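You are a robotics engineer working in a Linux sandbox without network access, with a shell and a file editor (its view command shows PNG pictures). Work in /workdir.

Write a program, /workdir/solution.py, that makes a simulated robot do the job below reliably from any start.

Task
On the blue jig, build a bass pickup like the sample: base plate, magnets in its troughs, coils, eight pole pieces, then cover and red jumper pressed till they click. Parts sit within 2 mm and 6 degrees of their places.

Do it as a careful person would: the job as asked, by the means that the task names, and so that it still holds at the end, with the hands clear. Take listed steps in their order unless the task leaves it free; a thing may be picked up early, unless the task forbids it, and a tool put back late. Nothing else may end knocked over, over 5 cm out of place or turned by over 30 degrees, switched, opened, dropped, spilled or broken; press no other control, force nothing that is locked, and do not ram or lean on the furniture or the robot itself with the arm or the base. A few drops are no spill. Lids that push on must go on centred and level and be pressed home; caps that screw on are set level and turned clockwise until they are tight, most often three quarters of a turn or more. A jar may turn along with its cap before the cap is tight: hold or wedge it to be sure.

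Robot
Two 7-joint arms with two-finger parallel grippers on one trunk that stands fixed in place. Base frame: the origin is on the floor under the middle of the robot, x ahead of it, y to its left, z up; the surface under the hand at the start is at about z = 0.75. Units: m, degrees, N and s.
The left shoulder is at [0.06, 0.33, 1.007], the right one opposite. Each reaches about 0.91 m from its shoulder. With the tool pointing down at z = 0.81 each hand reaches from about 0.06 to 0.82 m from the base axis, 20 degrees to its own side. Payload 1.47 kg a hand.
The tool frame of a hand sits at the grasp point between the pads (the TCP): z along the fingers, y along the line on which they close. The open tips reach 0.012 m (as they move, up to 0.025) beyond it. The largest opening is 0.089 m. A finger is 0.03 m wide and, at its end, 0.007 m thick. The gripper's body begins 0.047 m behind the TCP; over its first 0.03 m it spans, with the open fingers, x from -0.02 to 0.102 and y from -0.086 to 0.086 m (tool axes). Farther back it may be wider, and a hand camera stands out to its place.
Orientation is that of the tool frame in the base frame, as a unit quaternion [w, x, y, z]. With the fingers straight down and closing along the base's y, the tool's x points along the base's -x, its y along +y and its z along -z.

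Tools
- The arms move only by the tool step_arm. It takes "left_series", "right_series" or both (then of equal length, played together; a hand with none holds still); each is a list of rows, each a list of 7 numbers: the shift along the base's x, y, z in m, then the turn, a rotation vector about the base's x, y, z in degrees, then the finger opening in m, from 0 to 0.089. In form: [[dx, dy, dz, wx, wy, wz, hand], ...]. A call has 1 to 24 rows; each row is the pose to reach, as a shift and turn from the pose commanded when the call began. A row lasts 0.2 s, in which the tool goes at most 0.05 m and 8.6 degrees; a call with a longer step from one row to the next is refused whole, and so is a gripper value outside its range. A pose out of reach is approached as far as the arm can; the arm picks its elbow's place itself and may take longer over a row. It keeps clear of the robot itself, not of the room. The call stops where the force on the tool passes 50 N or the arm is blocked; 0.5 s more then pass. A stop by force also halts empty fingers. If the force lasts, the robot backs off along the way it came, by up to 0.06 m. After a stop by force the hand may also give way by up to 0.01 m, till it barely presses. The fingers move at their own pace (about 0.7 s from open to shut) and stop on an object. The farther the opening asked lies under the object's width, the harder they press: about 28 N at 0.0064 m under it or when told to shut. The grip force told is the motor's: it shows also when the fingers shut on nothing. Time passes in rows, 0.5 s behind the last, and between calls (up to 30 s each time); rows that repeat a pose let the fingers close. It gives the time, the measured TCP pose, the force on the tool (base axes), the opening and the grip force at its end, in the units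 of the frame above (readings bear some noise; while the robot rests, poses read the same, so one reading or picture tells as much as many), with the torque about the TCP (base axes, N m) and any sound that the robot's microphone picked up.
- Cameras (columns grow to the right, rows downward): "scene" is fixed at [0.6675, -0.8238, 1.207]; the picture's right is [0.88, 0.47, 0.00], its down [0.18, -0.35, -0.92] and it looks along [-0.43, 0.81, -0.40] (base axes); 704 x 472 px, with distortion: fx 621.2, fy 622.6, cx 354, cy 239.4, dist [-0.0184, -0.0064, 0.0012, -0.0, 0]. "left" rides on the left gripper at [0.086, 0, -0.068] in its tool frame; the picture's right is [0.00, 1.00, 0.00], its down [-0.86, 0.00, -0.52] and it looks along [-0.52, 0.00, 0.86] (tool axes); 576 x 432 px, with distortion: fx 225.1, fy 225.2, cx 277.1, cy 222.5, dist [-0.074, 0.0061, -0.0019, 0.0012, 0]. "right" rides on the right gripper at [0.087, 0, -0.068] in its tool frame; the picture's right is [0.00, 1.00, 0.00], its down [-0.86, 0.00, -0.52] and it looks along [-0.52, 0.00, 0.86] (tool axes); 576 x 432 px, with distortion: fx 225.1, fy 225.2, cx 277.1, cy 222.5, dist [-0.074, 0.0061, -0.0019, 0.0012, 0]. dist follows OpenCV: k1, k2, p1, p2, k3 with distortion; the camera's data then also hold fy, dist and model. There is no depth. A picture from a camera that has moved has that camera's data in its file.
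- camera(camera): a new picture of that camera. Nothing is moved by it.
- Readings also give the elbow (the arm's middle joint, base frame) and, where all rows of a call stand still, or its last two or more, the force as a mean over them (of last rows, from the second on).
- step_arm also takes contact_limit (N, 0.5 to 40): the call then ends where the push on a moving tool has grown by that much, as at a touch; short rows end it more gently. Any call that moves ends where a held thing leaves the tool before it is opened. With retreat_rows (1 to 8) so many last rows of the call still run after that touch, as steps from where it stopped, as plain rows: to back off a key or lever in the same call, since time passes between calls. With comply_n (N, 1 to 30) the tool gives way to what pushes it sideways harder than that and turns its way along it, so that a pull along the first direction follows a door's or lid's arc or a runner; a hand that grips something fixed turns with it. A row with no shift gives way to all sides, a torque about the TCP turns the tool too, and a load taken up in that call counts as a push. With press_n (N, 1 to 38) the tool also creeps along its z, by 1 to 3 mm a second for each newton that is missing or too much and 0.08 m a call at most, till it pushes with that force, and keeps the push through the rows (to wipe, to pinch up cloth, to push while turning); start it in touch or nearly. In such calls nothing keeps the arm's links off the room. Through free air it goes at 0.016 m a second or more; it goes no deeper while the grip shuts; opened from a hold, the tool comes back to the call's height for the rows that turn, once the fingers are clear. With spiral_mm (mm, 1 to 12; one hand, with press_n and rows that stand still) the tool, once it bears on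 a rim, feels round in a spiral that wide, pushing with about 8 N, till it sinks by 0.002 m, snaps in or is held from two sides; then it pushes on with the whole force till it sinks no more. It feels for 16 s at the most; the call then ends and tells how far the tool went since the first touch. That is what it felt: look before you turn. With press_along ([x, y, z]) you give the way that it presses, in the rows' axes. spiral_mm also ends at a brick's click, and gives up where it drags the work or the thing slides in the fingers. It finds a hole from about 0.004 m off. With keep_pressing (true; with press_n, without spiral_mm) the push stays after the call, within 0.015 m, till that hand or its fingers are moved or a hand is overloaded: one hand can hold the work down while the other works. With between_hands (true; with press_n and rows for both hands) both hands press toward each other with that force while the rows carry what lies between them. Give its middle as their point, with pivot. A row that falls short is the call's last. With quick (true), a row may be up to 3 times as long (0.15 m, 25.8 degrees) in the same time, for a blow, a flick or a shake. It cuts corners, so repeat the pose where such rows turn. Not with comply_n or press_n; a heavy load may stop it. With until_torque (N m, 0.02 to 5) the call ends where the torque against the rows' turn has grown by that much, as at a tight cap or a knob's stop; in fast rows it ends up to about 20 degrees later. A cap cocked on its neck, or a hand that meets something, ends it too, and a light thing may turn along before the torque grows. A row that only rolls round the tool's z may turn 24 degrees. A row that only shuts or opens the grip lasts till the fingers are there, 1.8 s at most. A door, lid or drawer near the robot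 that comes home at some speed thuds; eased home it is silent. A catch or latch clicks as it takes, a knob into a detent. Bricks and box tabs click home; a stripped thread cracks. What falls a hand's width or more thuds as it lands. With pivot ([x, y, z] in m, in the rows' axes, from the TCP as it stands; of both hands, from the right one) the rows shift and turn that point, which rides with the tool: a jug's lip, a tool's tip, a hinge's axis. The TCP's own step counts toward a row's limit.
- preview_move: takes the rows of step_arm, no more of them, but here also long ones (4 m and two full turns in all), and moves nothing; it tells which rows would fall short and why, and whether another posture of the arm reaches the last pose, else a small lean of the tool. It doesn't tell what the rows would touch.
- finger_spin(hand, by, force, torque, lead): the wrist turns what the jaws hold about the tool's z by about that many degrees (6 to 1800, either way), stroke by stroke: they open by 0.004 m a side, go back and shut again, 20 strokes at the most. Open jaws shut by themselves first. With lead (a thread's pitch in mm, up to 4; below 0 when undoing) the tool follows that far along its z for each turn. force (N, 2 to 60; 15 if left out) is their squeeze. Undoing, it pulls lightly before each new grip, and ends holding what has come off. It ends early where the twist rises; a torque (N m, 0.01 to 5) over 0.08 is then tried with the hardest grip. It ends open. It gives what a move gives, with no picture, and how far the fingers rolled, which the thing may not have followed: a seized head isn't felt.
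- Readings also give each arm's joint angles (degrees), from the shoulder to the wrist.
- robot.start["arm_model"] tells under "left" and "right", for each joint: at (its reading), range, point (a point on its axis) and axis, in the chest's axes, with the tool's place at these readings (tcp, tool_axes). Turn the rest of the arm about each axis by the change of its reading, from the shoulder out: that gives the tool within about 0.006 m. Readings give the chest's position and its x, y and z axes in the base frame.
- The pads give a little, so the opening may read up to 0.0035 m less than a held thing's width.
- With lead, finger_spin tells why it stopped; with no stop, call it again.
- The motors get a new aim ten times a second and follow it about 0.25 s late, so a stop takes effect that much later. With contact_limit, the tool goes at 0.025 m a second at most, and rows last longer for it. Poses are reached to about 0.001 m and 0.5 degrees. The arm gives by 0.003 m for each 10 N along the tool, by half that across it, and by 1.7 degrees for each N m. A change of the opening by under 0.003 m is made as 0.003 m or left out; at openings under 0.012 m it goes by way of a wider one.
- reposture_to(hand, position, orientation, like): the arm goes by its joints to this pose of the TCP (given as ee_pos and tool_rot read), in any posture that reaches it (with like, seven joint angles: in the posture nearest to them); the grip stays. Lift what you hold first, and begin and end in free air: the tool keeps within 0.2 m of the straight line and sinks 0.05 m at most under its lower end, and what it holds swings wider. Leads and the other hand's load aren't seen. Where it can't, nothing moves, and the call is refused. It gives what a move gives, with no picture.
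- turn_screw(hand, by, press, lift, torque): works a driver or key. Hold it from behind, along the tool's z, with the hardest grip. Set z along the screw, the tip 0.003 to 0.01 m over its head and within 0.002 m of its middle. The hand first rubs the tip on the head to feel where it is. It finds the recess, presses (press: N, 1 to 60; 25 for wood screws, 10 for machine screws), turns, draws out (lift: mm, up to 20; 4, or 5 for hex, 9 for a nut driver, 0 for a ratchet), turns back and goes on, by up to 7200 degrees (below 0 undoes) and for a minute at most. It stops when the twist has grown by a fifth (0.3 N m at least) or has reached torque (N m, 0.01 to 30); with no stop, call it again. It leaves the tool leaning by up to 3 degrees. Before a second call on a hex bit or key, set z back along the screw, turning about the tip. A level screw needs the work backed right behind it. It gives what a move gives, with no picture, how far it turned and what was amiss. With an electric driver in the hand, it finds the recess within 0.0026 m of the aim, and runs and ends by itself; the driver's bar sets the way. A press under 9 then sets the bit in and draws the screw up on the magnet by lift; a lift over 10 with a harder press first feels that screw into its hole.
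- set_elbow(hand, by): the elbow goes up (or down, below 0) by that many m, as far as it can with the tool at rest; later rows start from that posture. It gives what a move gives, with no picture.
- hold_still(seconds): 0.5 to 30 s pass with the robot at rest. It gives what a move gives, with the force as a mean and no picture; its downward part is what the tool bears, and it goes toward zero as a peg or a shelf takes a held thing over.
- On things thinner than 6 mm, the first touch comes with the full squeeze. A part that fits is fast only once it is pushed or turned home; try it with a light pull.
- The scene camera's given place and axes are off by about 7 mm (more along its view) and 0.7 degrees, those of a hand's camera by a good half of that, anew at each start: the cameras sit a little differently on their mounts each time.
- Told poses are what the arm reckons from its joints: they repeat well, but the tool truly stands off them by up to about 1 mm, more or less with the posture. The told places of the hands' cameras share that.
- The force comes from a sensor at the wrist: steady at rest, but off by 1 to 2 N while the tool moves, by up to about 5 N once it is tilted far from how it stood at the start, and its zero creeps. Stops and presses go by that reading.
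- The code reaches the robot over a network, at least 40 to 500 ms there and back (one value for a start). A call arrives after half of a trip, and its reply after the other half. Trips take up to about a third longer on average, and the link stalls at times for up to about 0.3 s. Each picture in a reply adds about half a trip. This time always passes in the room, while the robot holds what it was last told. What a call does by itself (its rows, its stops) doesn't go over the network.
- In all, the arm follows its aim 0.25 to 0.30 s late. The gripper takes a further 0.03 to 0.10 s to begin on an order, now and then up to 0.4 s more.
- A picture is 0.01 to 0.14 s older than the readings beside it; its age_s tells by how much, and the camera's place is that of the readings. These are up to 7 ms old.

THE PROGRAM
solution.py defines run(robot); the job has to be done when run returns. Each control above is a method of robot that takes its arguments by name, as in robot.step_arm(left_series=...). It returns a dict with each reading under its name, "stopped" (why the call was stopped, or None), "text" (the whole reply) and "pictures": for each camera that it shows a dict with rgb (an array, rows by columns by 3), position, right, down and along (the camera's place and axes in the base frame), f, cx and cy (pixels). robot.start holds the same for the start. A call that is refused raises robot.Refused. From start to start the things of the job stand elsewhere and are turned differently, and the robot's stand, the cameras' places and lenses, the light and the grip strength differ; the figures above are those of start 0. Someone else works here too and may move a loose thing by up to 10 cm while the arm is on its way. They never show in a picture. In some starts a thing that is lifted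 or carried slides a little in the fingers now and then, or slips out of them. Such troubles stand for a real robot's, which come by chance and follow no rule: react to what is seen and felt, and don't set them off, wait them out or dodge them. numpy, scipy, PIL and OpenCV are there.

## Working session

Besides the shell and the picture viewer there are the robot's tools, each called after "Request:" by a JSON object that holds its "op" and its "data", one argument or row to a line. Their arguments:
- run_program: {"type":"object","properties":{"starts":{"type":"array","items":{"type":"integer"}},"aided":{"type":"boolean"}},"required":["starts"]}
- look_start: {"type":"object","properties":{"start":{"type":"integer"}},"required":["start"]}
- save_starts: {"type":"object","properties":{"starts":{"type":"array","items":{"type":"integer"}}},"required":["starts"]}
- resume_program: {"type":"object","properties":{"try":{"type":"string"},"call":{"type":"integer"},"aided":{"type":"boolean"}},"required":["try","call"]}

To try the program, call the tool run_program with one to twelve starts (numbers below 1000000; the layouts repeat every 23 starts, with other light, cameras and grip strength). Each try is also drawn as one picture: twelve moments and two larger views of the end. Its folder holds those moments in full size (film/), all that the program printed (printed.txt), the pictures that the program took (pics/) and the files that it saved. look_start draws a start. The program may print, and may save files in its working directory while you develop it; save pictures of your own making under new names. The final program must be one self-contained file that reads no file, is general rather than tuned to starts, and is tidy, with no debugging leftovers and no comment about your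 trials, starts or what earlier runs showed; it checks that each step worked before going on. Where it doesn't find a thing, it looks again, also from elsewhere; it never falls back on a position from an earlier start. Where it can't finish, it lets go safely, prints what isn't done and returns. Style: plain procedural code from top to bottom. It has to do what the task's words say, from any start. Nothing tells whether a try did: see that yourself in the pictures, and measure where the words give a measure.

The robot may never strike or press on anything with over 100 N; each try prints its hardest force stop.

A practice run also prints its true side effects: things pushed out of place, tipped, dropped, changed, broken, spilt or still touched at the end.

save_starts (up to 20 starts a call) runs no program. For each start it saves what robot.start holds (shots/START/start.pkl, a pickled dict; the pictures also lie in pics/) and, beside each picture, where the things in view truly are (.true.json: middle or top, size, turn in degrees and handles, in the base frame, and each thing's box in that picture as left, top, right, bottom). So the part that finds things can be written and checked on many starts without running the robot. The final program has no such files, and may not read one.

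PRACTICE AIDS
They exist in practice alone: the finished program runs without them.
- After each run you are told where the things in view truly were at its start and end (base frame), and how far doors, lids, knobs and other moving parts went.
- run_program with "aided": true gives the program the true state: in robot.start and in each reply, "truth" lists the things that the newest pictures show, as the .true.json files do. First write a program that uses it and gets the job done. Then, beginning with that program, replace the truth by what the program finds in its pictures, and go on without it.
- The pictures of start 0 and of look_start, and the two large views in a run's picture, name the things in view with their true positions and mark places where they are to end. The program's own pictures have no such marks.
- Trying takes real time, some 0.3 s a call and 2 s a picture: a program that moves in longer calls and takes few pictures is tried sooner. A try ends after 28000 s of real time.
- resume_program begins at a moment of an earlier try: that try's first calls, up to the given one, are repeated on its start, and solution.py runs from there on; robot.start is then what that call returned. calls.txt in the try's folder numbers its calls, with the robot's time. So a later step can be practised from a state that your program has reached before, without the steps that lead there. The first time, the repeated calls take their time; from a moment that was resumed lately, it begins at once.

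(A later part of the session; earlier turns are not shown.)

```bash
cd /workdir && cat src/a_base.py src/b_cam.py
```

```text
"""Builds a bass pickup on the blue jig. Lengths are in metres, angles in degrees."""
import math

import cv2
import numpy as np
from scipy.spatial.transform import Rotation

MM = 0.001
UP = np.array([0.0, 0.0, 1.0])
HANDS = ("left", "right")
TABLE = 0.75
OPEN = 0.089
CARRY_HEIGHT = TABLE + 0.056
FULL_STRETCH = 0.644
CAMERA_PLACE = np.array([0.086, 0.0, -0.068])
CAMERA_AXIS = np.array([-0.515, 0.0, 0.857])

state = {}


# ---------------------------------------------------------------- frames

def frame(x=0.0, y=0.0, z=0.0, yaw=0.0, pitch=0.0, roll=0.0):
    (cy, sy), (cp, sp), (cr, sr) = ((math.cos(angle), math.sin(angle)) for angle in map(math.radians, (yaw, pitch, roll)))
    return np.array([[cy * cp, cy * sp * sr - sy * cr, cy * sp * cr + sy * sr, x],
                     [sy * cp, sy * sp * sr + cy * cr, sy * sp * cr - cy * sr, y],
                     [-sp, cp * sr, cp * cr, z], [0, 0, 0, 1]])


def hand_frame(point, yaw, tilt=0.0):
    """Fingers down with the camera toward `yaw`; a positive tilt raises the camera's side."""
    return frame(*point, yaw=yaw, pitch=-tilt, roll=180.0)


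def nudge(step):
    """The small motion of a shift and a rotation vector in radians."""
    pose = np.eye(4)
    pose[:3, :3] = cv2.Rodrigues(np.array(step[3:6], float))[0]
    pose[:3, 3] = step[:3]
    return pose


def shifted(pose, shift):
    pose = pose.copy()
    pose[:3, 3] += shift
    return pose


def apply(pose, points):
    return np.asarray(points) @ pose[:3, :3].T + pose[:3, 3]


def inverse(pose):
    return np.linalg.inv(pose)


def norm(vectors):
    return np.linalg.norm(vectors, axis=-1)


def unit(vectors):
    return vectors / np.maximum(norm(vectors), 1e-9)[..., None]


def wrap(angle):
    return (angle + 180.0) % 360.0 - 180.0


def heading(vector):
    return float(np.degrees(np.arctan2(vector[1], vector[0])))


def turn_between(start, end):
    return Rotation.from_matrix(end[:3, :3] @ start[:3, :3].T).as_rotvec(degrees=True)


def apart(one, other):
    """The distance of two poses over the table."""
    return float(norm(one[:2, 3] - other[:2, 3]))


# ---------------------------------------------------------------- the arms

def tip_length(gap):
    """How far the fingertips stand beyond the TCP; they swing on 55 mm links."""
    return float(np.sqrt(0.055 ** 2 - (gap / 2 - 0.0089) ** 2)) - 0.0294


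def lowest(pose, gap):
    """The height of the fingertips' lowest corner."""
    return float(apply(pose, [[x, y, tip_length(gap)] for x in (-0.015, 0.015) for y in (-gap / 2, gap / 2)])[:, 2].min())


def raised(pose, below=0.0):
    """The pose, lifted as far as it takes to pass over everything on the bench."""
    return shifted(pose, UP * max(CARRY_HEIGHT + below - lowest(pose, 0.02), 0))


def posture(hand, pose):
    """The distance from shoulder to wrist at a pose, and the degrees of roll that the last joint has left."""
    centre = (pose[:3, 3] - 0.247 * pose[:3, 2] - state["shoulder"][hand]) @ pose[:3, :3]
    span = math.hypot(math.hypot(centre[0], centre[1]) - 0.076, centre[2])
    return span, 162 - abs(math.degrees(math.atan2(centre[1], centre[0]))) - 36 * abs(pose[2, 0])


def reachable(hand, pose, spare=0.0):
    span, roll = posture(hand, pose)
    return 0.19 < span < FULL_STRETCH - spare and roll > 0


def bearing(hand, point):
    return heading(point[:2] - state["shoulder"][hand][:2])


def drawn_in(hand, pose):
    """The pose, moved toward the shoulder as far as the arm's length demands."""
    for _ in range(3):
        excess = max(posture(hand, pose)[0] - FULL_STRETCH, 0.0)
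        pose = shifted(pose, -excess * np.append(unit(pose[:2, 3] - state["shoulder"][hand][:2]), 0))
    return pose


def measured(hand):
    w, x, y, z = state["reading"][hand + "_tool_rot"]
    pose = frame(*state["reading"][hand + "_ee_pos"])
    pose[:3, :3] = Rotation.from_quat([x, y, z, w]).as_matrix()
    return pose


def finger_gap(hand):
    return state["reading"][hand + "_finger_gap"]


def play(hand, poses, **options):
    """Sends one row per pose. Returns why the arm stopped, or None."""
    for first in range(0, len(poses), 24):
        chunk, start = poses[first:first + 24], state["aim"][hand]
        rows = [[*(pose[:3, 3] - start[:3, 3]).tolist(), *turn_between(start, pose).tolist(),
                 float(state["gap"][hand])] for pose in chunk]
        reply = state["reading"] = state["robot"].step_arm(**{hand + "_series": rows}, **options)
        state["heard"] += " " + str(reply.get("heard", ""))
        here = measured(hand)
        shift, turn = norm(here[:3, 3] - chunk[-1][:3, 3]), norm(turn_between(here, chunk[-1]))
        state["aim"][hand] = here if reply["stopped"] or shift > 0.0018 or turn > 1.5 else chunk[-1]
        if reply["stopped"] or ((shift > 0.008 or turn > 5) and "press_n" not in options):
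            return reply["stopped"] or "fell short"
    return None


def rows_between(hand, start, end, step=0.04):
    """Poses on a straight line, turning the way round that the last joint allows."""
    yaws = [heading(pose[:3, 1]) + 90 for pose in (start, end)]
    bearings = [bearing(hand, pose[:3, 3]) for pose in (start, end)]
    spin = wrap(yaws[1] - bearings[1]) - wrap(yaws[0] - bearings[0]) + wrap(bearings[1] - bearings[0])
    leans = [frame(yaw=-yaw) @ pose for yaw, pose in zip(yaws, (start, end))]
    lean, shift = turn_between(*leans), end[:3, 3] - start[:3, 3]
    count = max(1, int(np.ceil(max(norm(shift) / step, np.hypot(spin, norm(lean)) / 7.2))))
    poses = []
    for part in np.arange(1, count + 1) / count:
        pose = frame(yaw=yaws[0] + spin * part) @ nudge([0, 0, 0, *np.radians(lean * part)]) @ leans[0]
        pose[:3, 3] = start[:3, 3] + shift * part
        poses.append(pose)
    return poses


def move(hand, end, step=0.04, rest=1, **options):
    return play(hand, rows_between(hand, state["aim"][hand], end, step) + [end] * rest, **options)


def rise(hand, by):
    return move(hand, drawn_in(hand, shifted(state["aim"][hand], UP * by)), step=0.01 if by < 0.04 else 0.03)


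def set_fingers(hand, gap):
    state["gap"][hand] = gap
    return play(hand, [state["aim"][hand]] * 3)


def cross(hand, end, gap=None, below=0.0):
    """Up, across and down to a pose; `below` is how far a load hangs under the fingertips."""
    start = state["aim"][hand]
    over_start, over_end = (drawn_in(hand, raised(pose, below)) for pose in (start, end))
    ascent = rows_between(hand, start, over_start, 0.025) if over_start[2, 3] > start[2, 3] + MM else []
    across = [drawn_in(hand, raised(pose, below)) for pose in rows_between(hand, over_start, over_end, 0.036)]
    descent = rows_between(hand, over_end, end, 0.025) if over_end[2, 3] > end[2, 3] + MM else []
    if gap is not None and abs(gap - state["gap"][hand]) > MM:
        if ascent:
            play(hand, ascent)
        ascent, state["gap"][hand] = [], gap
        across += [across[-1]] * max(0, 4 - len(across))
    return play(hand, ascent + across + descent + [(across + descent)[-1]] * 2)


def twisted(hand):
    """Whether the arm has drifted into a posture that leaves its joints little room."""
    angles = state["reading"][hand + "_joint angles"]
    return max(abs(angles[0] + bearing(hand, measured(hand)[:3, 3])), abs(angles[2])) > 75 or abs(angles[4]) > 95


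def unfold(hand, pose):
    """Takes the arm by its joints to a pose, with the elbow up."""
    x, y, z, w = Rotation.from_matrix(pose[:3, :3]).as_quat()
    state["reading"] = state["robot"].reposture_to(
        hand=hand, position=pose[:3, 3].tolist(), orientation=[w, x, y, z], like=[0, -10, 0, 110, 0, 70, 0])
    state["aim"][hand] = measured(hand)


def untwist(hand):
    """Brings an empty hand high up before its shoulder and gives the arm its plain posture there."""
    ready = hand_frame(state["shoulder"][hand] + [0.45, 0, -0.02], 0)
    rise(hand, ready[2, 3] - state["aim"][hand][2, 3])
    cross(hand, ready)
    unfold(hand, ready)


def travel(hand, end, gap):
    """Takes an empty hand to a pose, with the other hand out of the way. Returns why the arm stopped, or None."""
    other = HANDS[hand == "left"]
    if state["busy"] == other:
        park(other)
    state["busy"] = hand
    if twisted(hand):
        untwist(hand)
    stopped = cross(hand, end, gap)
    if stopped and twisted(hand):
        untwist(hand)
        stopped = cross(hand, end, gap)
    return stopped


def park(hand):
    state["busy"] = hand
    point = state["shoulder"][hand] + [0.27, 0.2 if hand == "left" else -0.2, -0.02]
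    travel(hand, hand_frame(point, bearing(hand, point)), None)
    state["busy"] = None


def pointing_at(hand, point, distance, spare=0.01):
    """The most upright pose in reach whose fingers point at a spot from a distance."""
    for tilt in range(0, 56, 5):
        pose = hand_frame(point, bearing(hand, point), tilt) @ frame(z=-distance)
        if reachable(hand, pose, spare):
            return pose
    return drawn_in(hand, hand_frame(point, bearing(hand, point), 45) @ frame(z=-distance))


def nearer_hand(point):
    return min(HANDS, key=lambda hand: norm(point[:2] - state["shoulder"][hand][:2]))


# ---------------------------------------------------------------- pictures

def take_view(hand):
    picture = state["robot"].camera(camera=hand)["pictures"][hand]
    return make_view(hand, picture, measured(hand), finger_gap(hand))


def make_view(hand, picture, tool, gap):
    told = frame(*picture["position"])
    told[:3, :3] = Rotation.from_matrix(np.array([picture[k] for k in ("right", "down", "along")]).T).as_matrix()
    return {"hand": hand, "rgb": picture["rgb"], "told": told, "tool": tool, "gap": gap,
            "focus": np.array([picture["f"], picture["fy"]]), "centre": np.array([picture["cx"], picture["cy"]]),
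            "dist": picture["dist"], "blockers": hand_boxes(tool, gap)}


def camera_pose(view):
    return view["told"] @ state["mount"][view["hand"]]


def colours(view):
    return view["rgb"].astype(np.float32) * state["gain"][view["hand"]]


def share_of(view, *shades):
    """How well each pixel fits a shade: bounds on log red/green, log green/blue and brightness."""
    red, green, blue = cv2.split(cv2.log(colours(view) + 8))
    traits, best = (red - green, green - blue, (red + green + blue) / 3), 0
    for reddish, greenish, bright in shades:
        bounds = (reddish, greenish, np.log(np.add(bright, 8)).tolist())
        margins = [np.minimum(trait - low, high - trait) for trait, (low, high) in zip(traits, bounds)]
        best = np.maximum(best, np.clip(np.minimum.reduce(margins) / 0.08 + 0.5, 0, 1))
    return best


def project(view, points, camera=None):
    local = apply(inverse(camera_pose(view) if camera is None else camera), points)
    depth = np.maximum(local[..., 2], MM)
    x, y = np.clip(local[..., 0] / depth, -3, 3), np.clip(local[..., 1] / depth, -3, 3)
    k1, k2, p1, p2 = view["dist"][:4]
    square = x * x + y * y
    radial = 1 + square * (k1 + k2 * square)
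    bent = np.stack([x * radial + 2 * p1 * x * y + p2 * (square + 2 * x * x),
                     y * radial + 2 * p2 * x * y + p1 * (square + 2 * y * y)], -1)
    return bent * view["focus"] + view["centre"]


def sample(image, pixels):
    pixels = pixels.astype(np.float32)
    return cv2.remap(image, pixels[..., 0], pixels[..., 1], cv2.INTER_LINEAR, borderMode=cv2.BORDER_REPLICATE)


def hand_boxes(tool, gap):
    """Boxes (pose, half sizes) round the fingers and their links."""
    tip, boxes = tip_length(gap), []
    for side in (-1, 1):
        boxes.append((tool @ frame(0, side * (gap / 2 + 0.005), tip - 0.029), np.array([0.017, 0.006, 0.031])))
        boxes.append((tool @ frame(0, side * (gap / 2 + 0.01), tip - 0.046), np.array([0.02, 0.011, 0.026])))
        boxes.append((tool @ frame(0, side * (gap / 4 + 0.043), tip - 0.075), np.array([0.022, 0.043 - gap / 4, 0.027])))
    return boxes


def visible(view, points, blockers=()):
    """Which points lie in the picture with no box between them and the camera."""
    pixels, eye = project(view, points), camera_pose(view)[:3, 3]
    seen = (pixels.min(-1) > 3) & (pixels[..., 0] < view["rgb"].shape[1] - 4) & (pixels[..., 1] < 395)
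    for pose, half in [*view["blockers"], *blockers]:
        origin = apply(inverse(pose), eye)
        way = (points - eye) @ pose[:3, :3] + 1e-12
        one, other = (-half - origin) / way, (half - origin) / way
        enter, leave = np.minimum(one, other).max(-1), np.maximum(one, other).min(-1)
        seen &= ~((enter < leave) & (enter < 1) & (leave > 0))
    return seen


def silhouette(view, pose, half):
    """The mask of the pixels that a box covers."""
    corners = apply(pose, np.reshape(np.meshgrid(*np.outer(half, [-1, 1])), (3, -1)).T)
    mask = np.zeros(view["rgb"].shape[:2], np.uint8)
    return cv2.fillConvexPoly(mask, cv2.convexHull(project(view, corners).round().astype(np.int32)), 1) > 0


def plan_grid(centre, half_length, half_width, cell):
    """Points in the plane of a pose; columns run along its x, rows along its y."""
    x, y = np.meshgrid(*(np.arange(-round(half / cell), round(half / cell) + 1) * cell for half in (half_length, half_width)))
    return apply(centre, np.stack([x, y, 0 * x], -1))


def from_above(view, image, grid):
    """An image's values on a grid of points, and how sharply the view shows each of them (0 if not at all)."""
    coarse, size = grid[::3, ::3], grid.shape[1::-1]
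    rays = camera_pose(view)[:3, 3] - coarse
    sharpness = visible(view, coarse) * rays[..., 2] / norm(rays) ** 3
    sharpness = cv2.resize(cv2.erode(sharpness, np.ones((2, 2))), None, fx=3, fy=3, interpolation=cv2.INTER_NEAREST)
    return sample(image, project(view, grid)), sharpness[:size[1], :size[0]]


def mean_at(views, points, picture):
    """The mean of `picture(view)` at those of the points that the views show."""
    values = np.concatenate([sample(picture(view), project(view, points)[None])[0][visible(view, points)] for view in views])
    return float(values.mean()) if len(values) else 0.0


# ---------------------------------------------------------------- fitting a part's edges to pictures
# An outline has one row per edge point: its place, the edge's direction, the way out of the part, the normals of
# the two faces that meet there, and the mix of red, green, blue and colourfulness that falls on the way out.
# A point counts in a picture where just one of its two faces is turned to the camera.

def edge(start, end, outward, one, other, mix):
    count = max(1, int(norm(end - start) / 2))
    points = start + (end - start) * ((np.arange(count) + 0.5) / count)[:, None]
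    return np.hstack([points * MM, np.tile(np.r_[unit(end - start), outward, one, other, mix], (count, 1))])


def box(half_length, half_width):
    return np.array([[1, -1, 0], [1, 1, 0], [-1, 1, 0], [-1, -1, 0]]) * [half_length, half_width, 0]


def circle(radius, x=0.0, y=0.0):
    angles = np.arange(16) * np.pi / 8
    return np.stack([np.cos(angles), np.sin(angles), 0 * angles], -1) * radius * 1.02 + [x, y, 0]


def sides(corners):
    ends = np.roll(corners, -1, 0)
    normals = unit(np.cross(ends - corners, UP))
    return zip(corners, ends, normals, np.roll(normals, -1, 0))


def rim(corners, top, mix):
    """The edges of a top face; sizes in mm."""
    return np.vstack([edge(start + top * UP, end + top * UP, out, UP, 0 * UP, mix) for start, end, out, _ in sides(corners)])


def prism(corners, top, mix, steepest=0.0):
    """The edges of an upright body that can stand out against its background; sizes in mm.

    A foot edge is left out where its side is seen at a slope of less than `steepest`.
    """
    rows = []
    for start, end, out, following in sides(corners):
        rows += [edge(start + top * UP, end + top * UP, out + UP, UP, out, mix),
                 edge(start, end, out - UP, -UP, out - steepest * UP, mix),
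                 edge(end, end + top * UP, out + following, out, following, mix)]
    return np.vstack(rows)


def carried(pose, outline):
    """An outline as it lies in another frame."""
    directions = (outline[:, 3:15].reshape(-1, 3) @ pose[:3, :3].T).reshape(-1, 12)
    return np.hstack([apply(pose, outline[:, :3]), directions, outline[:, 15:]])


def find_edges(view, image, outline, pose, window, blockers):
    """For each visible outline point, the strongest fall of colour across it within `window` pixels."""
    placed = carried(pose, outline)
    one, other = (np.sum(placed[:, k:k + 3] * (camera_pose(view)[:3, 3] - placed[:, :3]), -1) > 0 for k in (9, 12))
    keep = (one != other) & visible(view, placed[:, :3], blockers)
    if not keep.any():
        return None
    placed = placed[keep]
    pixels = project(view, placed[:, :3])
    along, out = (project(view, placed[:, :3] + 1e-4 * placed[:, k:k + 3]) - pixels for k in (3, 6))
    along = unit(along)
    across = along[:, ::-1] * [1, -1]
    across *= np.sign(np.sum(across * out, -1) + 1e-12)[:, None]
    offsets = np.arange(-window - 1.5, window + 1.6, 0.5)
    lines = pixels[:, None] + offsets[None, :, None] * across[:, None]
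    profile = sum(sample(image, lines + k * along[:, None]) for k in (-1, 0, 1)) / 3
    profile = np.einsum("nkc,nc->nk", profile, placed[:, 15:])
    fall = profile[:, :-4] - profile[:, 4:]
    offsets = offsets[2:-2]
    best = 1 + np.argmax((fall * (1 - 0.4 * (offsets / (window + 0.5)) ** 2))[:, 1:-1], 1)
    before, peak, after = (fall[np.arange(len(best)), best + k] for k in (-1, 0, 1))
    shift = offsets[best] + np.clip(0.25 * (after - before) / np.maximum(2 * peak - before - after, 1e-3), -0.5, 0.5)
    return outline[keep, :3], pixels + shift[:, None] * across, across, np.clip((peak - 5) / 15, 0, 1)


def fit(outline, views, pose, leeway, windows=(6, 3, 2, 2), blockers=(), mount=False):
    """Moves a pose, and with `mount` the camera on its hand too, until the outline lies on the edges.

    `leeway` is the expected error of the six freedoms (mm and degrees, in the part's axes).
    Returns the pose and the share of the visible points that lie on an edge.
    """
    hand = views[0]["hand"]
    images = [np.dstack([rgb, np.abs(rgb[..., 0] - rgb[..., 2])]) for rgb in map(colours, views)]
    leeway = np.r_[leeway, [4, 4, 4, 0.6, 0.6, 0.6] if mount else []]
    spread = leeway * np.resize(np.repeat([MM, np.pi / 180], 3), len(leeway))
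    start, start_mount, step = pose, state["mount"][hand], np.zeros(len(spread))

    def misses(step, edges):
        offset = start_mount @ nudge(step[6:] * spread[6:]) if mount else None
        return np.concatenate([
            np.sum((project(view, apply(start @ nudge(step * spread), points),
                            view["told"] @ offset if mount else None) - found) * across, -1)
            for view, points, found, across, _ in edges])

    for window in windows:
        edges = [(view, *found) for view, image in zip(views, images)
                 if (found := find_edges(view, image, outline, pose, window, blockers))]
        if not edges:
            return start, 0.0
        strength = np.concatenate([found[4] for found in edges])
        miss = misses(step, edges)
        slopes = np.stack([(misses(step + 0.01 * axis, edges) - miss) / 0.01 for axis in np.eye(len(step))], -1)
        change = np.zeros(len(step))
        for scale in (window, window / 2, window / 4, window / 4):
            weight = strength / (1 + ((miss + slopes @ change) / scale) ** 2) ** 2
            normal = slopes.T * weight @ slopes + np.eye(len(step))
            change = -np.linalg.solve(normal, slopes.T * weight @ miss + step)
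        step, miss = step + change, miss + slopes @ change
        pose = start @ nudge(step * spread)
        if mount:
            state["mount"][hand] = start_mount @ nudge(step[6:] * spread[6:])
    return pose, float(np.mean((np.abs(miss) < 1.0) & (strength > 0.4)))
```

```bash
cd /workdir && cat src/c_parts.py src/d_bench.py
```

```text
# ---------------------------------------------------------------- the parts
# A part's frame sits in the middle of its underside, with x along its length. Sizes here are in mm.

ANY = (-9, 9)
WOOD = (0.3, 0.66), (0.06, 0.42), (15, 150)
TAN = (0.1, 0.3), (0.16, 0.45), (70, 220)
BLUE = (-9, -0.12), (-9, -0.15), (25, 250)
BRASS = (-0.1, 0.4), (0.42, 1.2), (45, 400)
GLARE = (-0.2, 0.25), (-0.2, 0.8), (235, 900)
STEEL = (-0.1, 0.13), (-0.2, 0.04), (68, 160)
CREAM = (-0.08, 0.17), (-0.05, 0.19), (135, 900)
SILVER = (-0.2, 0.17), (-0.22, 0.11), (118, 900)
BLACK = (-0.2, 0.17), (-0.25, 0.07), (-4, 125)
RED = (0.7, 9), (-0.3, 0.3), (45, 220)
PINK = (0.52, 9), (-0.15, 0.15), (112, 260)

BLUER = np.array([-0.7, 0.0, 0.7, 0.0])
YELLOWER = np.array([-0.35, 1.0, -0.55, 0.0])
GREYER = np.array([0.0, 0.0, 0.0, -1.0])
BLACKER = np.array([-0.1, -0.1, -0.1, -0.9])
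WHITER = np.array([0.0, 0.2, 0.4, 0.0])
REDDER = np.array([0.5, -0.85, 0.0, 0.0])

BORES = [(x, 0) for x in (-28.5, -9.5, 9.5, 28.5)]
POLE_PLACES = [(x, y) for y in (11.5, -11.5) for x, _ in BORES]
COIL_PINS = [(x * MM, y * MM) for x in (-41.5, 41.5) for y in (-11.5, 11.5)]
TERMINAL = np.array([57.0, 13.0, 3.0]) * MM


def define(name, size, shades, outline, **more):
    return {"name": name, "size": np.array(size) * MM, "shades": shades, "outline": outline,
            "holes": [], "round": False, "bases": (0,), "ground": [WOOD, TAN, BLUE, BRASS], **more}


def lying(part, outline, **more):
    """A round part on its side, its top toward +x; `upright` is its standing frame as seen from the lying one."""
    width, _, height = part["size"]
    upright = frame(-height / 2, 0, width / 2, pitch=90)
    return define(part["name"], np.array([height, width, width]) / MM, part["shades"],
                  carried(upright, part["outline"]) if outline is None else outline, upright=upright, **more)


FLANGE, FRAME = rim(box(65.2, 25.2), 2.6, YELLOWER), rim(box(48.5, 25.2), 4.6, YELLOWER)
JIG = define("jig", (160, 80, 16), [BLUE], carried(frame(z=4 * MM), prism(box(80, 40), 12, BLUER, 0.42)), ground=[WOOD, TAN])
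SAMPLE = define("sample", (96, 48, 31), [BLACK], None, holes=POLE_PLACES,
                ground=[WOOD, TAN, BRASS, CREAM])
PLATE = define("base plate", (130, 50, 4), [BRASS, GLARE], bases=(4,), ground=[WOOD, TAN, BLUE],
               outline=np.vstack([FLANGE[abs(FLANGE[:, 0]) > 0.051], FRAME[abs(FRAME[:, 1]) > 0.025]]))
MAGNET = define("magnet", (76, 10, 5), [STEEL], prism(box(38, 5), 5, GREYER), bases=(12, 0))
COIL = define("coil", (90, 21, 13), [CREAM], holes=BORES, outline=np.vstack(
    [rim(box(45, 10.5), 13, WHITER), *(rim(circle(5.1, *bore), 13, -WHITER) for bore in BORES)]))
POLE = define("pole piece", (9.5, 9.5, 18), [SILVER], rim(circle(4.3), 17.7, WHITER), round=True)
COVER = define("cover", (96, 48, 18), [BLACK], prism(box(48, 24), 18, BLACKER))
JUMPER = define("red jumper", (12, 12, 15), [RED, PINK], prism(circle(6), 15, REDDER), round=True)
PIN = define("pin", (6, 6, 12), [], None, round=True)
LYING_POLE = lying(POLE, rim(box(8.5, 3), 8, WHITER), corner=13.5 * MM, lean=-26)
LYING_JUMPER = lying(JUMPER, None, corner=10.5 * MM, lean=-20)


# ---------------------------------------------------------------- finding parts

def beyond(part, points):
    """How far points, given in a part's frame, lie outside its footprint (below 0 inside)."""
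    if part["round"]:
        return norm(points[..., :2]) - part["size"][0] / 2
    return (np.abs(points[..., :2]) - part["size"][:2] / 2).max(-1)


def body(part, pose, margin=0.0):
    """The box (pose, half sizes) that a part fills."""
    return pose @ frame(z=part["size"][2] / 2), part["size"] / 2 + margin


def level(pose, height=TABLE):
    return frame(*pose[:2, 3], height, heading(pose[:3, 0]))


def slant(pose):
    return float(np.degrees(np.arccos(np.clip(pose[2, 2], -1, 1))))


def stencils(part, yaw, cell):
    """Weights that average over a part's top face, less its holes, and over a band around it."""
    reach = norm(part["size"][:2]) / 2 + 0.007
    points = plan_grid(frame(yaw=-yaw), reach, reach, cell)
    outside = beyond(part, points)
    hole = np.min([norm(points[..., :2] - np.multiply(place, MM)) for place in part["holes"]] + [outside + 1], 0)
    face, band = (outside < -0.0012) & (hole > 0.0062), (outside > 0.001) & (outside < 0.006)
    return ((face / face.sum() - 0.8 * (hole < 0.004) / max((hole < 0.004).sum(), 1)).astype(np.float32),
            (band / band.sum()).astype(np.float32))


def search(part, views, centre, half_length, half_width, bases=None, least=0.4):
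    """Places in an area where the views show a part's shade and shape on bare ground, as (score, pose), best first."""
    cell, found = max(0.001, min(0.003, part["size"][0] / 40)), []
    images = [cv2.merge([share_of(view, *part["shades"]), share_of(view, *part["ground"])]) for view in views]
    yaws = [0] if part["round"] else np.arange(0, 180, 6 if part["size"][0] > 0.05 else 15)
    for base in np.multiply(bases or part["bases"], MM):
        top = TABLE + base + part["size"][2] * (0.75 if "upright" in part else 1)
        grid, total, weight = plan_grid(level(centre, top), half_length, half_width, cell), 0, 1e-9
        for view, image in zip(views, images):
            values, sharpness = from_above(view, image, grid)
            total, weight = total + values * sharpness[..., None] ** 2, weight + sharpness[..., None] ** 2
        shade, ground = cv2.split((total / weight).astype(np.float32))
        clutter = (shade + (1 - ground) * (weight[..., 0] > 1e-6)).astype(np.float32) / 2
        scores = np.array([cv2.filter2D(shade, -1, face, borderType=cv2.BORDER_CONSTANT) - cv2.filter2D(clutter, -1, band)
                           for face, band in (stencils(part, yaw, cell) for yaw in yaws)])
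        best = scores.max(0)
        for row, column in np.argwhere((best > least) & (best == cv2.dilate(best, np.ones((7, 7))))):
            yaw = heading(centre[:3, 0]) + yaws[scores[:, row, column].argmax()]
            found.append((float(best[row, column]), frame(*grid[row, column, :2], TABLE + base, yaw)))
    kept = []
    for score, pose in sorted(found, key=lambda entry: -entry[0]):
        if all(beyond(part, apply(inverse(other), pose[:3, 3])) > 0.4 * part["size"][1] for _, other in kept):
            kept.append((score, pose))
    return kept


# ---------------------------------------------------------------- the jig and the bench around it

JIG_TOP = 16 * MM
WOOD_COLOUR = np.array([130.0, 80.0, 62.0])
BENCH = (0.62, 0.32)
CELL = 0.002
CLUTTER = 0.02


def find_jig():
    """Looks down from high up. The jig's x axis is made to point to the robot's right."""
    for forward, outward in ((0.42, -0.06), (0.62, -0.06), (0.42, 0.2), (0.3, -0.06)):
        found = []
        for hand in HANDS:
            point = state["shoulder"][hand] + [forward, outward if hand == "left" else -outward, 0.04]
            unfold(hand, hand_frame(point, 0, 28))
            view = take_view(hand)
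            for score, pose in search(JIG, [view], frame(*camera_pose(view)[:3, 3]), 0.55, 0.55, least=0.3)[:2]:
                pose, share = fit(JIG["outline"], [view], pose, (8, 8, 2, 0.3, 0.3, 5))
                found += [(share * score / norm(pose[:3, 3] - point), pose)] * (share > 0.5)
        if found:
            jig = level(max(found, key=lambda entry: entry[0])[1])
            return jig if jig[1, 0] < 0 else jig @ frame(yaw=180)
    return None


def calibrate(hand, jig):
    """Finds how the camera sits on its hand, from a touch of the jig and views all round it."""
    top = apply(jig, [0, 0, JIG_TOP])
    over = pointing_at(hand, top, 0.07, spare=0.02)
    views = []
    for roll, along in ((-135, 0), (-45, 0), (-45, 0.06), (45, -0.06), (45, 0), (135, 0)):
        travel(hand, drawn_in(hand, shifted(over @ frame(yaw=roll), jig[:3, 0] * along)), OPEN)
        views.append(take_view(hand))
    around = apply(jig, [[[x, y, 0] for x in np.linspace(-0.16, 0.16, 40)] for y in (-0.09, -0.06, 0.06, 0.09)])
    wood = np.vstack([sample(view["rgb"], project(view, around))[visible(view, around)] for view in views]).astype(float)
    state["gain"][hand] = (WOOD_COLOUR / np.median(wood[wood[:, 0] > 1.25 * wood[:, 1]], 0)).astype(np.float32)
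    height = TABLE
    touch = pointing_at(hand, top, 0.02, spare=0.015)
    if reachable(hand, touch):
        drop = touch[2, 3] - lowest(touch, 0.02)
        touch[2, 3] = top[2] + drop
        travel(hand, shifted(touch, UP * 0.006), 0.02)
        if move(hand, shifted(touch, -UP * 0.006), step=0.001, rest=0, contact_limit=3):
            height = measured(hand)[2, 3] - drop - JIG_TOP
    return fit(JIG["outline"], views, level(jig, height), (8, 8, 0.02, 0.01, 0.01, 3), (16, 10, 6, 3, 2, 2), mount=True)


def cells(points):
    """Rows and columns of points in the map of heights."""
    local = apply(inverse(state["bench"]), points)[..., :2]
    index = np.round((np.clip(local, np.negative(BENCH), BENCH) + BENCH) / CELL).astype(int)
    return index[..., 1], index[..., 0]


def carve(views, centre, half, without=None):
    """Renews the map of heights round a spot: space is empty where a view looks through it at something lower."""
    spot = np.round(apply(inverse(state["bench"]), centre)[:2] / CELL) * CELL
    grid = plan_grid(state["bench"] @ frame(*spot), half, half, CELL)
    ceilings = []
    for view in views:
        ceiling = np.full(view["rgb"].shape[:2], CLUTTER, np.float32)
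        for shade, height in ((BLUE, JIG_TOP), (TAN, 0.012), (WOOD, 0.0)):
            ceiling[share_of(view, shade) > 0.3] = height
        if without is not None:
            ceiling[silhouette(view, *without)] = 0.0
        ceilings.append(ceiling)
    heights, known = np.zeros(grid.shape[:2]), np.ones(grid.shape[:2], bool)
    for height in np.arange(0.002, CLUTTER, 0.0025):
        looks = [from_above(view, ceiling, grid + UP * height) for view, ceiling in zip(views, ceilings)]
        heights[np.all([(ceiling > height) | (sharpness == 0) for ceiling, sharpness in looks], 0)] = height + 0.001
        known &= np.max([sharpness for _, sharpness in looks], 0) > 8
    for _, pole in search(POLE, views, state["bench"] @ frame(*spot), half + 0.01, half + 0.01, least=0.55):
        if without is None or np.any(np.abs(apply(inverse(without[0]), pole[:3, 3]))[:2] > without[1][:2]):
            heights[norm(grid[..., :2] - pole[:2, 3]) < 0.006] = CLUTTER
    state["heights"][cells(grid[known])] = heights[known]


def heights_at(points):
    """How high things stand on the table under some points."""
    heights = state["heights"][cells(points)]
    for part, pose, height in state["fixtures"]:
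        heights = np.where(beyond(part, apply(inverse(pose), points)) < 0.002, np.maximum(heights, height), heights)
    return heights


def look_down_at(spots, distance):
    """One view of each spot, by the nearer hand."""
    views = []
    for hand in sorted(HANDS, key=lambda hand: hand != state["busy"]):
        for spot in spots:
            if nearer_hand(spot) == hand:
                travel(hand, pointing_at(hand, spot, distance), OPEN)
                views.append(take_view(hand))
    return views


def survey(wide=False):
    """Looks over the bench, for leads on the parts and for the map of heights."""
    alongs, acrosses = (np.arange(0.42, -0.6, -0.14), (-0.13, 0.02, 0.17)) if wide else (np.arange(0.35, -0.5, -0.14), (-0.08, 0.1))
    spots = [apply(state["bench"], [along, across, 0]) for k, along in enumerate(alongs) for across in acrosses[::1 - 2 * (k % 2)]]
    state["survey"], state["tried"] = look_down_at(spots, 0.14), []
    map_bench(spots)


def map_bench(spots):
    for spot in spots:
        near = sorted(state["survey"], key=lambda view: norm(camera_pose(view)[:3, 3] - spot))
        carve(near[:5], spot, 0.11)
```

```bash
cd /workdir && cat src/e_locate.py src/f_plan.py
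```

```text
# ---------------------------------------------------------------- locating a loose part

def look_at(hand, point):
    """Two close views of a spot, from either side."""
    over = pointing_at(hand, point, 0.085, spare=0.02)
    poses = [drawn_in(hand, raised(over @ frame(y=side))) for side in (-0.04, 0.04)]
    views = []
    for pose in sorted(poses, key=lambda pose: apart(pose, state["aim"][hand])):
        travel(hand, pose, OPEN)
        views.append(take_view(hand))
    return views


def view_from(hand, eye, point):
    """A view of a spot with the camera near `eye`, or None if the arm cannot bring it there."""
    options = []
    for yaw in bearing(hand, point) + np.arange(-150, 151, 15):
        for tilt in range(-30, 46, 15):
            pose = hand_frame(eye, yaw, tilt) @ frame(*-CAMERA_PLACE)
            pose = drawn_in(hand, raised(pose))
            place = apply(pose, CAMERA_PLACE)
            off_axis = np.degrees(np.arccos(unit(point - place) @ pose[:3, :3] @ CAMERA_AXIS))
            if reachable(hand, pose, -MM) and off_axis < 22 and norm(place - eye) < 0.06:
                options.append((norm(place - eye) * 3000 + off_axis + abs(tilt) + norm(turn_between(state["aim"][hand], pose)) / 4, pose))
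    if not options:
        return None
    travel(hand, min(options, key=lambda entry: entry[0])[1], OPEN)
    return take_view(hand)


def refine(part, views, pose):
    """Fits a part found by its shade; one that lies about flat is set level."""
    small = part["size"][0] < 0.05
    starts = [pose @ frame(yaw=yaw) for yaw in (range(0, 180, 30) if part is LYING_JUMPER else [0])]
    leeway = (3, 3, 3, 0.01, 0.01, 0.01 if part["round"] else 12) if small else (3, 3, 4, part["size"][1] * 100, 5, 4)
    pose, share = max((fit(part["outline"], views, start, leeway, (4, 3, 2, 2) if small else (10, 6, 3, 2, 2)) for start in starts),
                      key=lambda entry: entry[1])
    if np.abs(pose[2, :2]) @ part["size"][:2] / 2 < 0.0025:
        base = min((TABLE, TABLE + 0.009, TABLE + 0.012, TABLE + JIG_TOP), key=lambda z: abs(z - pose[2, 3]))
        base = base if abs(base - pose[2, 3]) < 0.0025 else pose[2, 3]
        pose, share = fit(part["outline"], views, level(pose, base), (1, 1, 0.6, 0.01, 0.01, leeway[5] / 3), (2, 2))
    return pose, share


def terminal_first(views, pose):
    """Turns the plate's frame so that the grey washer of the terminal lies where the drawing has it."""
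    washer = TERMINAL + circle(3.6) * MM
    turns = [pose, pose @ frame(yaw=180)]
    greyness = [min([mean_at([view], apply(turn, washer), lambda view: share_of(view, SILVER)) for view in views
                     if visible(view, apply(turn, washer)).mean() > 0.7] or [0.2]) for turn in turns]
    return turns[int(np.argmax(greyness))]


def closed_end_first(hand, pose):
    """Looks into the lying jumper's ends and turns its frame so that the open one is toward -x; None if it cannot tell."""
    turns, hollows = [pose, pose @ frame(yaw=180)], [None, None]
    for k in np.argsort([apart(turn @ frame(-0.1), state["aim"][hand]) for turn in turns]):
        view = view_from(hand, apply(turns[k], [-0.11, 0, 0.135]), apply(pose, [0, 0, 0.006]))
        if view is not None:
            seen = fit(LYING_JUMPER["outline"], [view], turns[k], (2, 2, 0.3, 0.01, 0.01, 4), (4, 3, 2))[0] @ LYING_JUMPER["upright"]
            hole, wall = (mean_at([view], apply(seen, circle(radius) * MM), lambda view: colours(view)[..., 0]) for radius in (0.8, 4.2))
            hollows[k] = hole / max(wall, 1)
            if hollows[k] < 0.6:
                break
    return None if hollows == [None, None] else turns[int(np.argmin([0.8 if value is None else value for value in hollows]))]


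def loose(part, pose):
    """Whether a sighting is none of the things that stay where they are."""
    for fixture, place, _ in state["fixtures"]:
        inside = beyond(fixture, apply(inverse(place), pose[:3, 3])) < 0
        if fixture["name"] == part["name"]:
            if inside and (part["size"][0] < 0.05 or abs(pose[:3, 0] @ place[:3, 0]) > 0.99):
                return False
        elif inside and (fixture is SAMPLE or (fixture is PIN and part["size"][0] < 0.05)):
            return False
    return True


def spills_over(part, views, pose):
    """How much of the band round a part has its shade too, as it would on a larger thing of that colour."""
    bands = [silhouette(view, *body(part, pose, 0.005)) & ~silhouette(view, *body(part, pose, 0.0015)) for view in views]
    return max(share_of(view, *part["shades"])[band].sum() / max(band.sum(), 1) for view, band in zip(views, bands))


def leads(kinds, views, centre, half_length, half_width, bases=None):
    """Loose parts of some kinds that the views may show, as (score, part, pose)."""
    found = [(score, part, pose) for part in kinds for score, pose in search(part, views, centre, half_length, half_width, bases)]
    return sorted([entry for entry in found if loose(*entry[1:])], key=lambda entry: -entry[0])


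def credible(part, views, pose, score, share):
    """Whether a fit, with its scores for shade and for edges, is a loose part."""
    if not loose(part, pose) or (RED in part["shades"] and spills_over(part, views, pose) > 0.08):
        return False
    return score > 0.7 if part is LYING_POLE else share > 0.42 and score + share > 1.12


def inspect(kinds, point):
    """Looks closely at a spot. Returns the kind and pose of the part that lies there, or None."""
    hand = nearer_hand(point)
    views = look_at(hand, point)
    state["tried"].append(point)
    reach = 0.05 + kinds[0]["size"][0]
    bases = (0, 6, 12, 17, 22, 28, 36) if beyond(JIG, apply(inverse(state["bench"]), point)) < 0.05 else (0, 6, 12)
    found = leads(kinds, views, frame(*point), reach, reach, bases)
    fitted = [(score, part, *refine(part, views, pose)) for score, part, pose in found[:4] if score > 0.5]
    fitted = [(score + (0.7 if part is LYING_POLE else share) - 6 * norm(pose[:2, 3] - point[:2]), part, pose)
              for score, part, pose, share in fitted if credible(part, views, pose, score, share)]
    if not fitted:
        carve(views, point, 0.1)
        return None
    _, part, pose = max(fitted, key=lambda entry: entry[0])
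    state["tried"].append(pose[:3, 3])
    carve(views, pose[:3, 3], 0.1, without=body(part, pose @ frame(z=0.002 * (part is PLATE)), 0.002))
    if part is PLATE:
        pose = terminal_first(views, pose)
    if part is LYING_JUMPER:
        pose = closed_end_first(hand, pose)
    return None if pose is None else (part, pose)


def untried(found):
    return [pose[:3, 3] for _, _, pose in found if all(norm(pose[:2, 3] - point[:2]) > 0.012 for point in state["tried"])]


def locate(kinds, hint=None):
    """Finds a loose part: where it was last seen, then round about, then by new looks over the whole bench."""
    for surveys in range(3):
        if surveys:
            survey(wide=surveys > 1)
        found = leads(kinds, state["survey"], state["bench"], *((0.58, 0.27) if surveys else (0.49, 0.205)))
        points = [hint] * (hint is not None and not surveys) + untried([entry for entry in found if entry[0] > 0.66 - 0.1 * surveys])[:3]
        for point in points:
            result = inspect(kinds, point)
            if result is None and not surveys:
                spots = [point + [x, y, 0] for x, y in ((-0.05, -0.07), (0.06, -0.07), (0.06, 0.07), (-0.05, 0.07))]
                around = untried(leads(kinds, look_down_at(spots, 0.14), frame(*point), 0.2, 0.2))
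                result = inspect(kinds, around[0]) if around else None
            if result is not None:
                return result
    return None


# ---------------------------------------------------------------- choosing grips
# A plan holds a hand, the tool's pose on the part at the pick (`take`) and once the fingers have shut (`grip`),
# the fingers' opening, and the tool's pose for setting the part down (`put`), or None if it goes on the jig.

RAISING_TILT = 55


def grip_on(part, yaw, tilt, floor, offset=0.0, inset=None):
    """The tool in a part's frame, with the pads' lowest corner `floor` above the part's underside."""
    depth, slope = part["size"][2] - floor, np.tan(np.radians(max(abs(tilt), 1)))
    if inset is None:
        inset = min(depth * (1 / slope - slope) / 3, 0.015)
    side = 1 if tilt >= 0 else -1
    corner = apply(frame(offset, yaw=yaw), [-side * inset, 0, floor])
    return hand_frame(corner, yaw, tilt) @ frame(side * 0.015, 0, -tip_length(part["size"][int(yaw % 180 == 0)] - 0.002))


def clash(tool, width, gap, ground=TABLE):
    """How many points of the hand would be inside things that stand higher than the ground under the part."""
    across = np.arange(width / 2 + 0.002, gap / 2 + 0.0105, 0.002)
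    fingers = np.meshgrid(np.linspace(-0.017, 0.017, 10), np.r_[across, -across],
                          tip_length(width) - np.array([0, 0.005, 0.01, 0.016, 0.024, 0.034]))
    housing = [[x, y, z] for x, z in ((0.101, -0.068), (-0.022, -0.047), (-0.061, -0.1), (-0.13, -0.21))
               for y in np.linspace(-0.05, 0.05, 11)]
    points = apply(tool, np.vstack([np.reshape(fingers, (3, -1)).T, housing]))
    heights = heights_at(points)
    return float(np.sum((heights > ground - TABLE + 0.004) & (heights + MM > points[:, 2] - TABLE)))


def hindrance(plan, pose):
    """The cost of what stands in the way of a pick, and of its having failed before."""
    tool = pose @ plan["take"]
    failed = sum(hand == plan["hand"] and apart(tool, other) < 0.012 and norm(turn_between(tool, other)) < 10
                 for hand, other in state["failed"])
    return clash(tool, plan["width"], plan["gap"], pose[2, 3]) + 25 * failed


def opening_for(width, skew=0.0):
    skew = np.radians(abs(skew))
    return min((width + 0.03 * np.sin(skew)) / np.cos(skew) + 0.009 + 0.01 * skew, OPEN)


def awkwardness(hand, tool):
    """A small cost for poses near the limits of the arm, or None beyond them."""
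    span, roll = posture(hand, tool)
    if not (0.2 < span < FULL_STRETCH - 0.003 and roll > 4):
        return None
    return max(span - 0.625, 0) * 400 + max(40 - roll, 0) / 5


def spins(part):
    """The turns that leave a part the same."""
    return range(0, 360, 15) if part["round"] else (0,) if part is PLATE or part is LYING_JUMPER else (0, 180)


def final_grips(job):
    """The grips with which a hand can bring a part to its place, as (cost, hand, grip)."""
    part, grips = job["part"], []
    for hand in HANDS:
        for yaw in (0, 180):
            for tilt in (0, 4, -4, 8, -8, 12, -12, 17, -17):
                grip = grip_on(part, yaw, tilt, job["floor"], job.get("offset", 0.0))
                cost = awkwardness(hand, state["jig"][hand] @ job["place"] @ grip)
                if cost is not None:
                    grips.append((cost + abs(tilt) ** 1.5, hand, grip))
    least = min([cost for cost, _, _ in grips], default=0)
    return [(cost - least, hand, grip) for cost, hand, grip in grips if cost < least + 25]


def next_steps(job, part, pose):
    """Picks that lead straight on, to the jig or, for a lying part, to its feet; as (cost, plan), cheapest first."""
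    width, plans = part["size"][1], []
    if "upright" in part:
        grip = grip_on(part, 180, RAISING_TILT, 0.001, inset=part["corner"] - part["size"][0] / 2)
        grips = [(0, hand, grip) for hand in HANDS]
    else:
        grips = job["grips"]
    for cost, hand, grip in grips:
        for spin in spins(part):
            take = frame(yaw=spin) @ grip
            strain = awkwardness(hand, pose @ take)
            if strain is not None:
                plan = {"hand": hand, "take": take, "grip": grip, "width": width, "gap": opening_for(width), "put": None}
                plans.append((cost + strain + hindrance(plan, pose) + 3 * (hand != state["busy"]), plan))
    return sorted(plans, key=lambda entry: entry[0])


def fetching_grips(part):
    """Grips that merely move a part, as (cost, take, grip, width, opening).

    The hand leans for reach, or comes askew so that the part turns as the fingers shut, or takes the plate by a pin.
    """
    long = part["size"][0] > 0.05
    floor = 0.004 if part["round"] else 0.0 if part is PLATE else 0.001
    skews = range(0, 180, 15) if part["round"] else range(-48, 49, 12) if long and part["size"][1] < 0.03 else (-12, 0, 12)
    for tilt in (0, 10, 20, 27, 34, 41, 48, 54, -10, -20, -30):
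        for yaw in (0, 90, 180, 270) if "upright" in part else (0, 180):
            width = part["size"][int(yaw % 180 == 0)]
            for offset in (0, -0.015, 0.015, -0.03, 0.03) if long else (0,):
                grip = grip_on(part, yaw, tilt, floor, offset)
                for skew in skews:
                    askew = 0 if part["round"] else abs(skew)
                    cost = abs(tilt) / 2 + (askew + abs(offset) / MM / 2) * (3 if part is PLATE else 1)
                    yield cost, frame(offset, yaw=skew) @ frame(-offset) @ grip, grip, width, opening_for(width, askew)
        for x, y in COIL_PINS if part is PLATE and tilt >= 0 else ():
            for yaw in (50, 70, 90, 110, 130, 230, 250, 270, 290, 310):
                grip = frame(x - np.sign(x) * MM, y) @ grip_on(PIN, yaw, tilt, 0.0052)
                yield 50 + tilt / 2 + abs(yaw % 180 - 90) / 2, grip, grip, 0.0024, 0.0125


def fetches(part, pose):
    """The picks in reach that merely move a part, as (cost, plan), cheapest first."""
    plans = [(cost + strain, {"hand": hand, "take": take, "grip": grip, "width": width, "gap": gap})
             for cost, take, grip, width, gap in fetching_grips(part) for hand in HANDS
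             if (strain := awkwardness(hand, pose @ take)) is not None]
    plans = sorted(plans, key=lambda entry: entry[0])[:400]
    return sorted([(cost + hindrance(plan, pose), plan) for cost, plan in plans], key=lambda entry: entry[0])


def free_spots(part, near):
    """Level poses where a part has bare table around it, the handiest first. The plate may also lie across the jig."""
    half = part["size"][:2] / 2 + (0.009 if part["size"][0] > 0.05 else 0.02)
    room = np.vstack([plan_grid(frame(), *halves, 0.006).reshape(-1, 3) for halves in (half, (0.02, part["size"][1] / 2 + 0.016))])
    table = plan_grid(state["bench"], 0.48, 0.16, 0.016).reshape(-1, 3)
    areas = [(table[heights_at(table) == 0], range(0, 180, 15), 0.004)]
    if part is PLATE:
        areas.append((plan_grid(state["bench"] @ frame(z=JIG_TOP), 0.008, 0.016, 0.008).reshape(-1, 3), (75, 90, 105), 0.016))
    spots = []
    for places, yaws, ground in areas:
        for yaw in np.add(yaws, heading(state["bench"][:3, 0])):
            blocked = np.sum(heights_at(places[:, None] + apply(frame(yaw=yaw), room)) > ground, 1)
            costs = norm(places - near) * 50 + norm(places - state["bench"][:3, 3]) * 50 + blocked * 20
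            spots += [(cost, place, yaw + turn) for cost, place in zip(costs[blocked < 2], places[blocked < 2]) for turn in (0, 180)]
    return [frame(*place, yaw=yaw) for _, place, yaw in sorted(spots, key=lambda entry: entry[0])[:4000]]


def best_put(job, part, plan, start, spots):
    """The cheapest way to set down what a plan holds so that the work can go on, as (cost, tool pose)."""
    hand, options = plan["hand"], []
    for rank, spot in enumerate(spots):
        put = spot @ plan["grip"]
        if plan.get("raises"):
            put = hand_frame(spot[:3, 3], heading(spot[:3, 0]), part["lean"])
            put = shifted(put, spot[:3, 3] - apply(put @ inverse(plan["grip"]), [0, 0, 0]))
            put = shifted(put, UP * (spot[2, 3] - lowest(put, plan["width"])))
        strain = awkwardness(hand, put)
        if strain is None or clash(put, plan["width"], plan["gap"], spot[2, 3]) > 2:
            continue
        following = next_steps(job, job["part"] if plan.get("raises") else part, spot)
        if following:
            options.append((strain + following[0][0] + rank / 40 + norm(turn_between(start, put)) / 20, put))
        if len(options) > (6 if part["round"] or plan.get("raises") else 40):
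            break
    return min(options, key=lambda entry: entry[0]) if options else None


def choose(job, part, pose):
    """The best plan for a loose part, or None."""
    onward = next_steps(job, part, pose)
    if onward and onward[0][0] < 35 and "upright" not in part:
        return onward[0][1]
    if "upright" in part:
        choices, picks = [], [(cost, {**plan, "raises": True}) for cost, plan in onward[:2]]
    else:
        choices, picks = onward[:1], []
    spots, tried = free_spots(part, pose[:3, 3]), []
    for cost, plan in sorted(picks + [(cost + 30, plan) for cost, plan in fetches(part, pose)], key=lambda entry: entry[0]):
        if len(tried) > 8 or any(total < cost for total, _ in choices):
            break
        if not any(hand == plan["hand"] and np.allclose(grip[:3, :3], plan["grip"][:3, :3]) for hand, grip in tried):
            tried.append((plan["hand"], plan["grip"]))
            found = best_put(job, part, plan, pose @ plan["take"], spots)
            if found is not None:
                choices.append((cost + found[0] / 2, {**plan, "put": found[1]}))
    return min(choices, key=lambda entry: entry[0])[1] if choices else None
```

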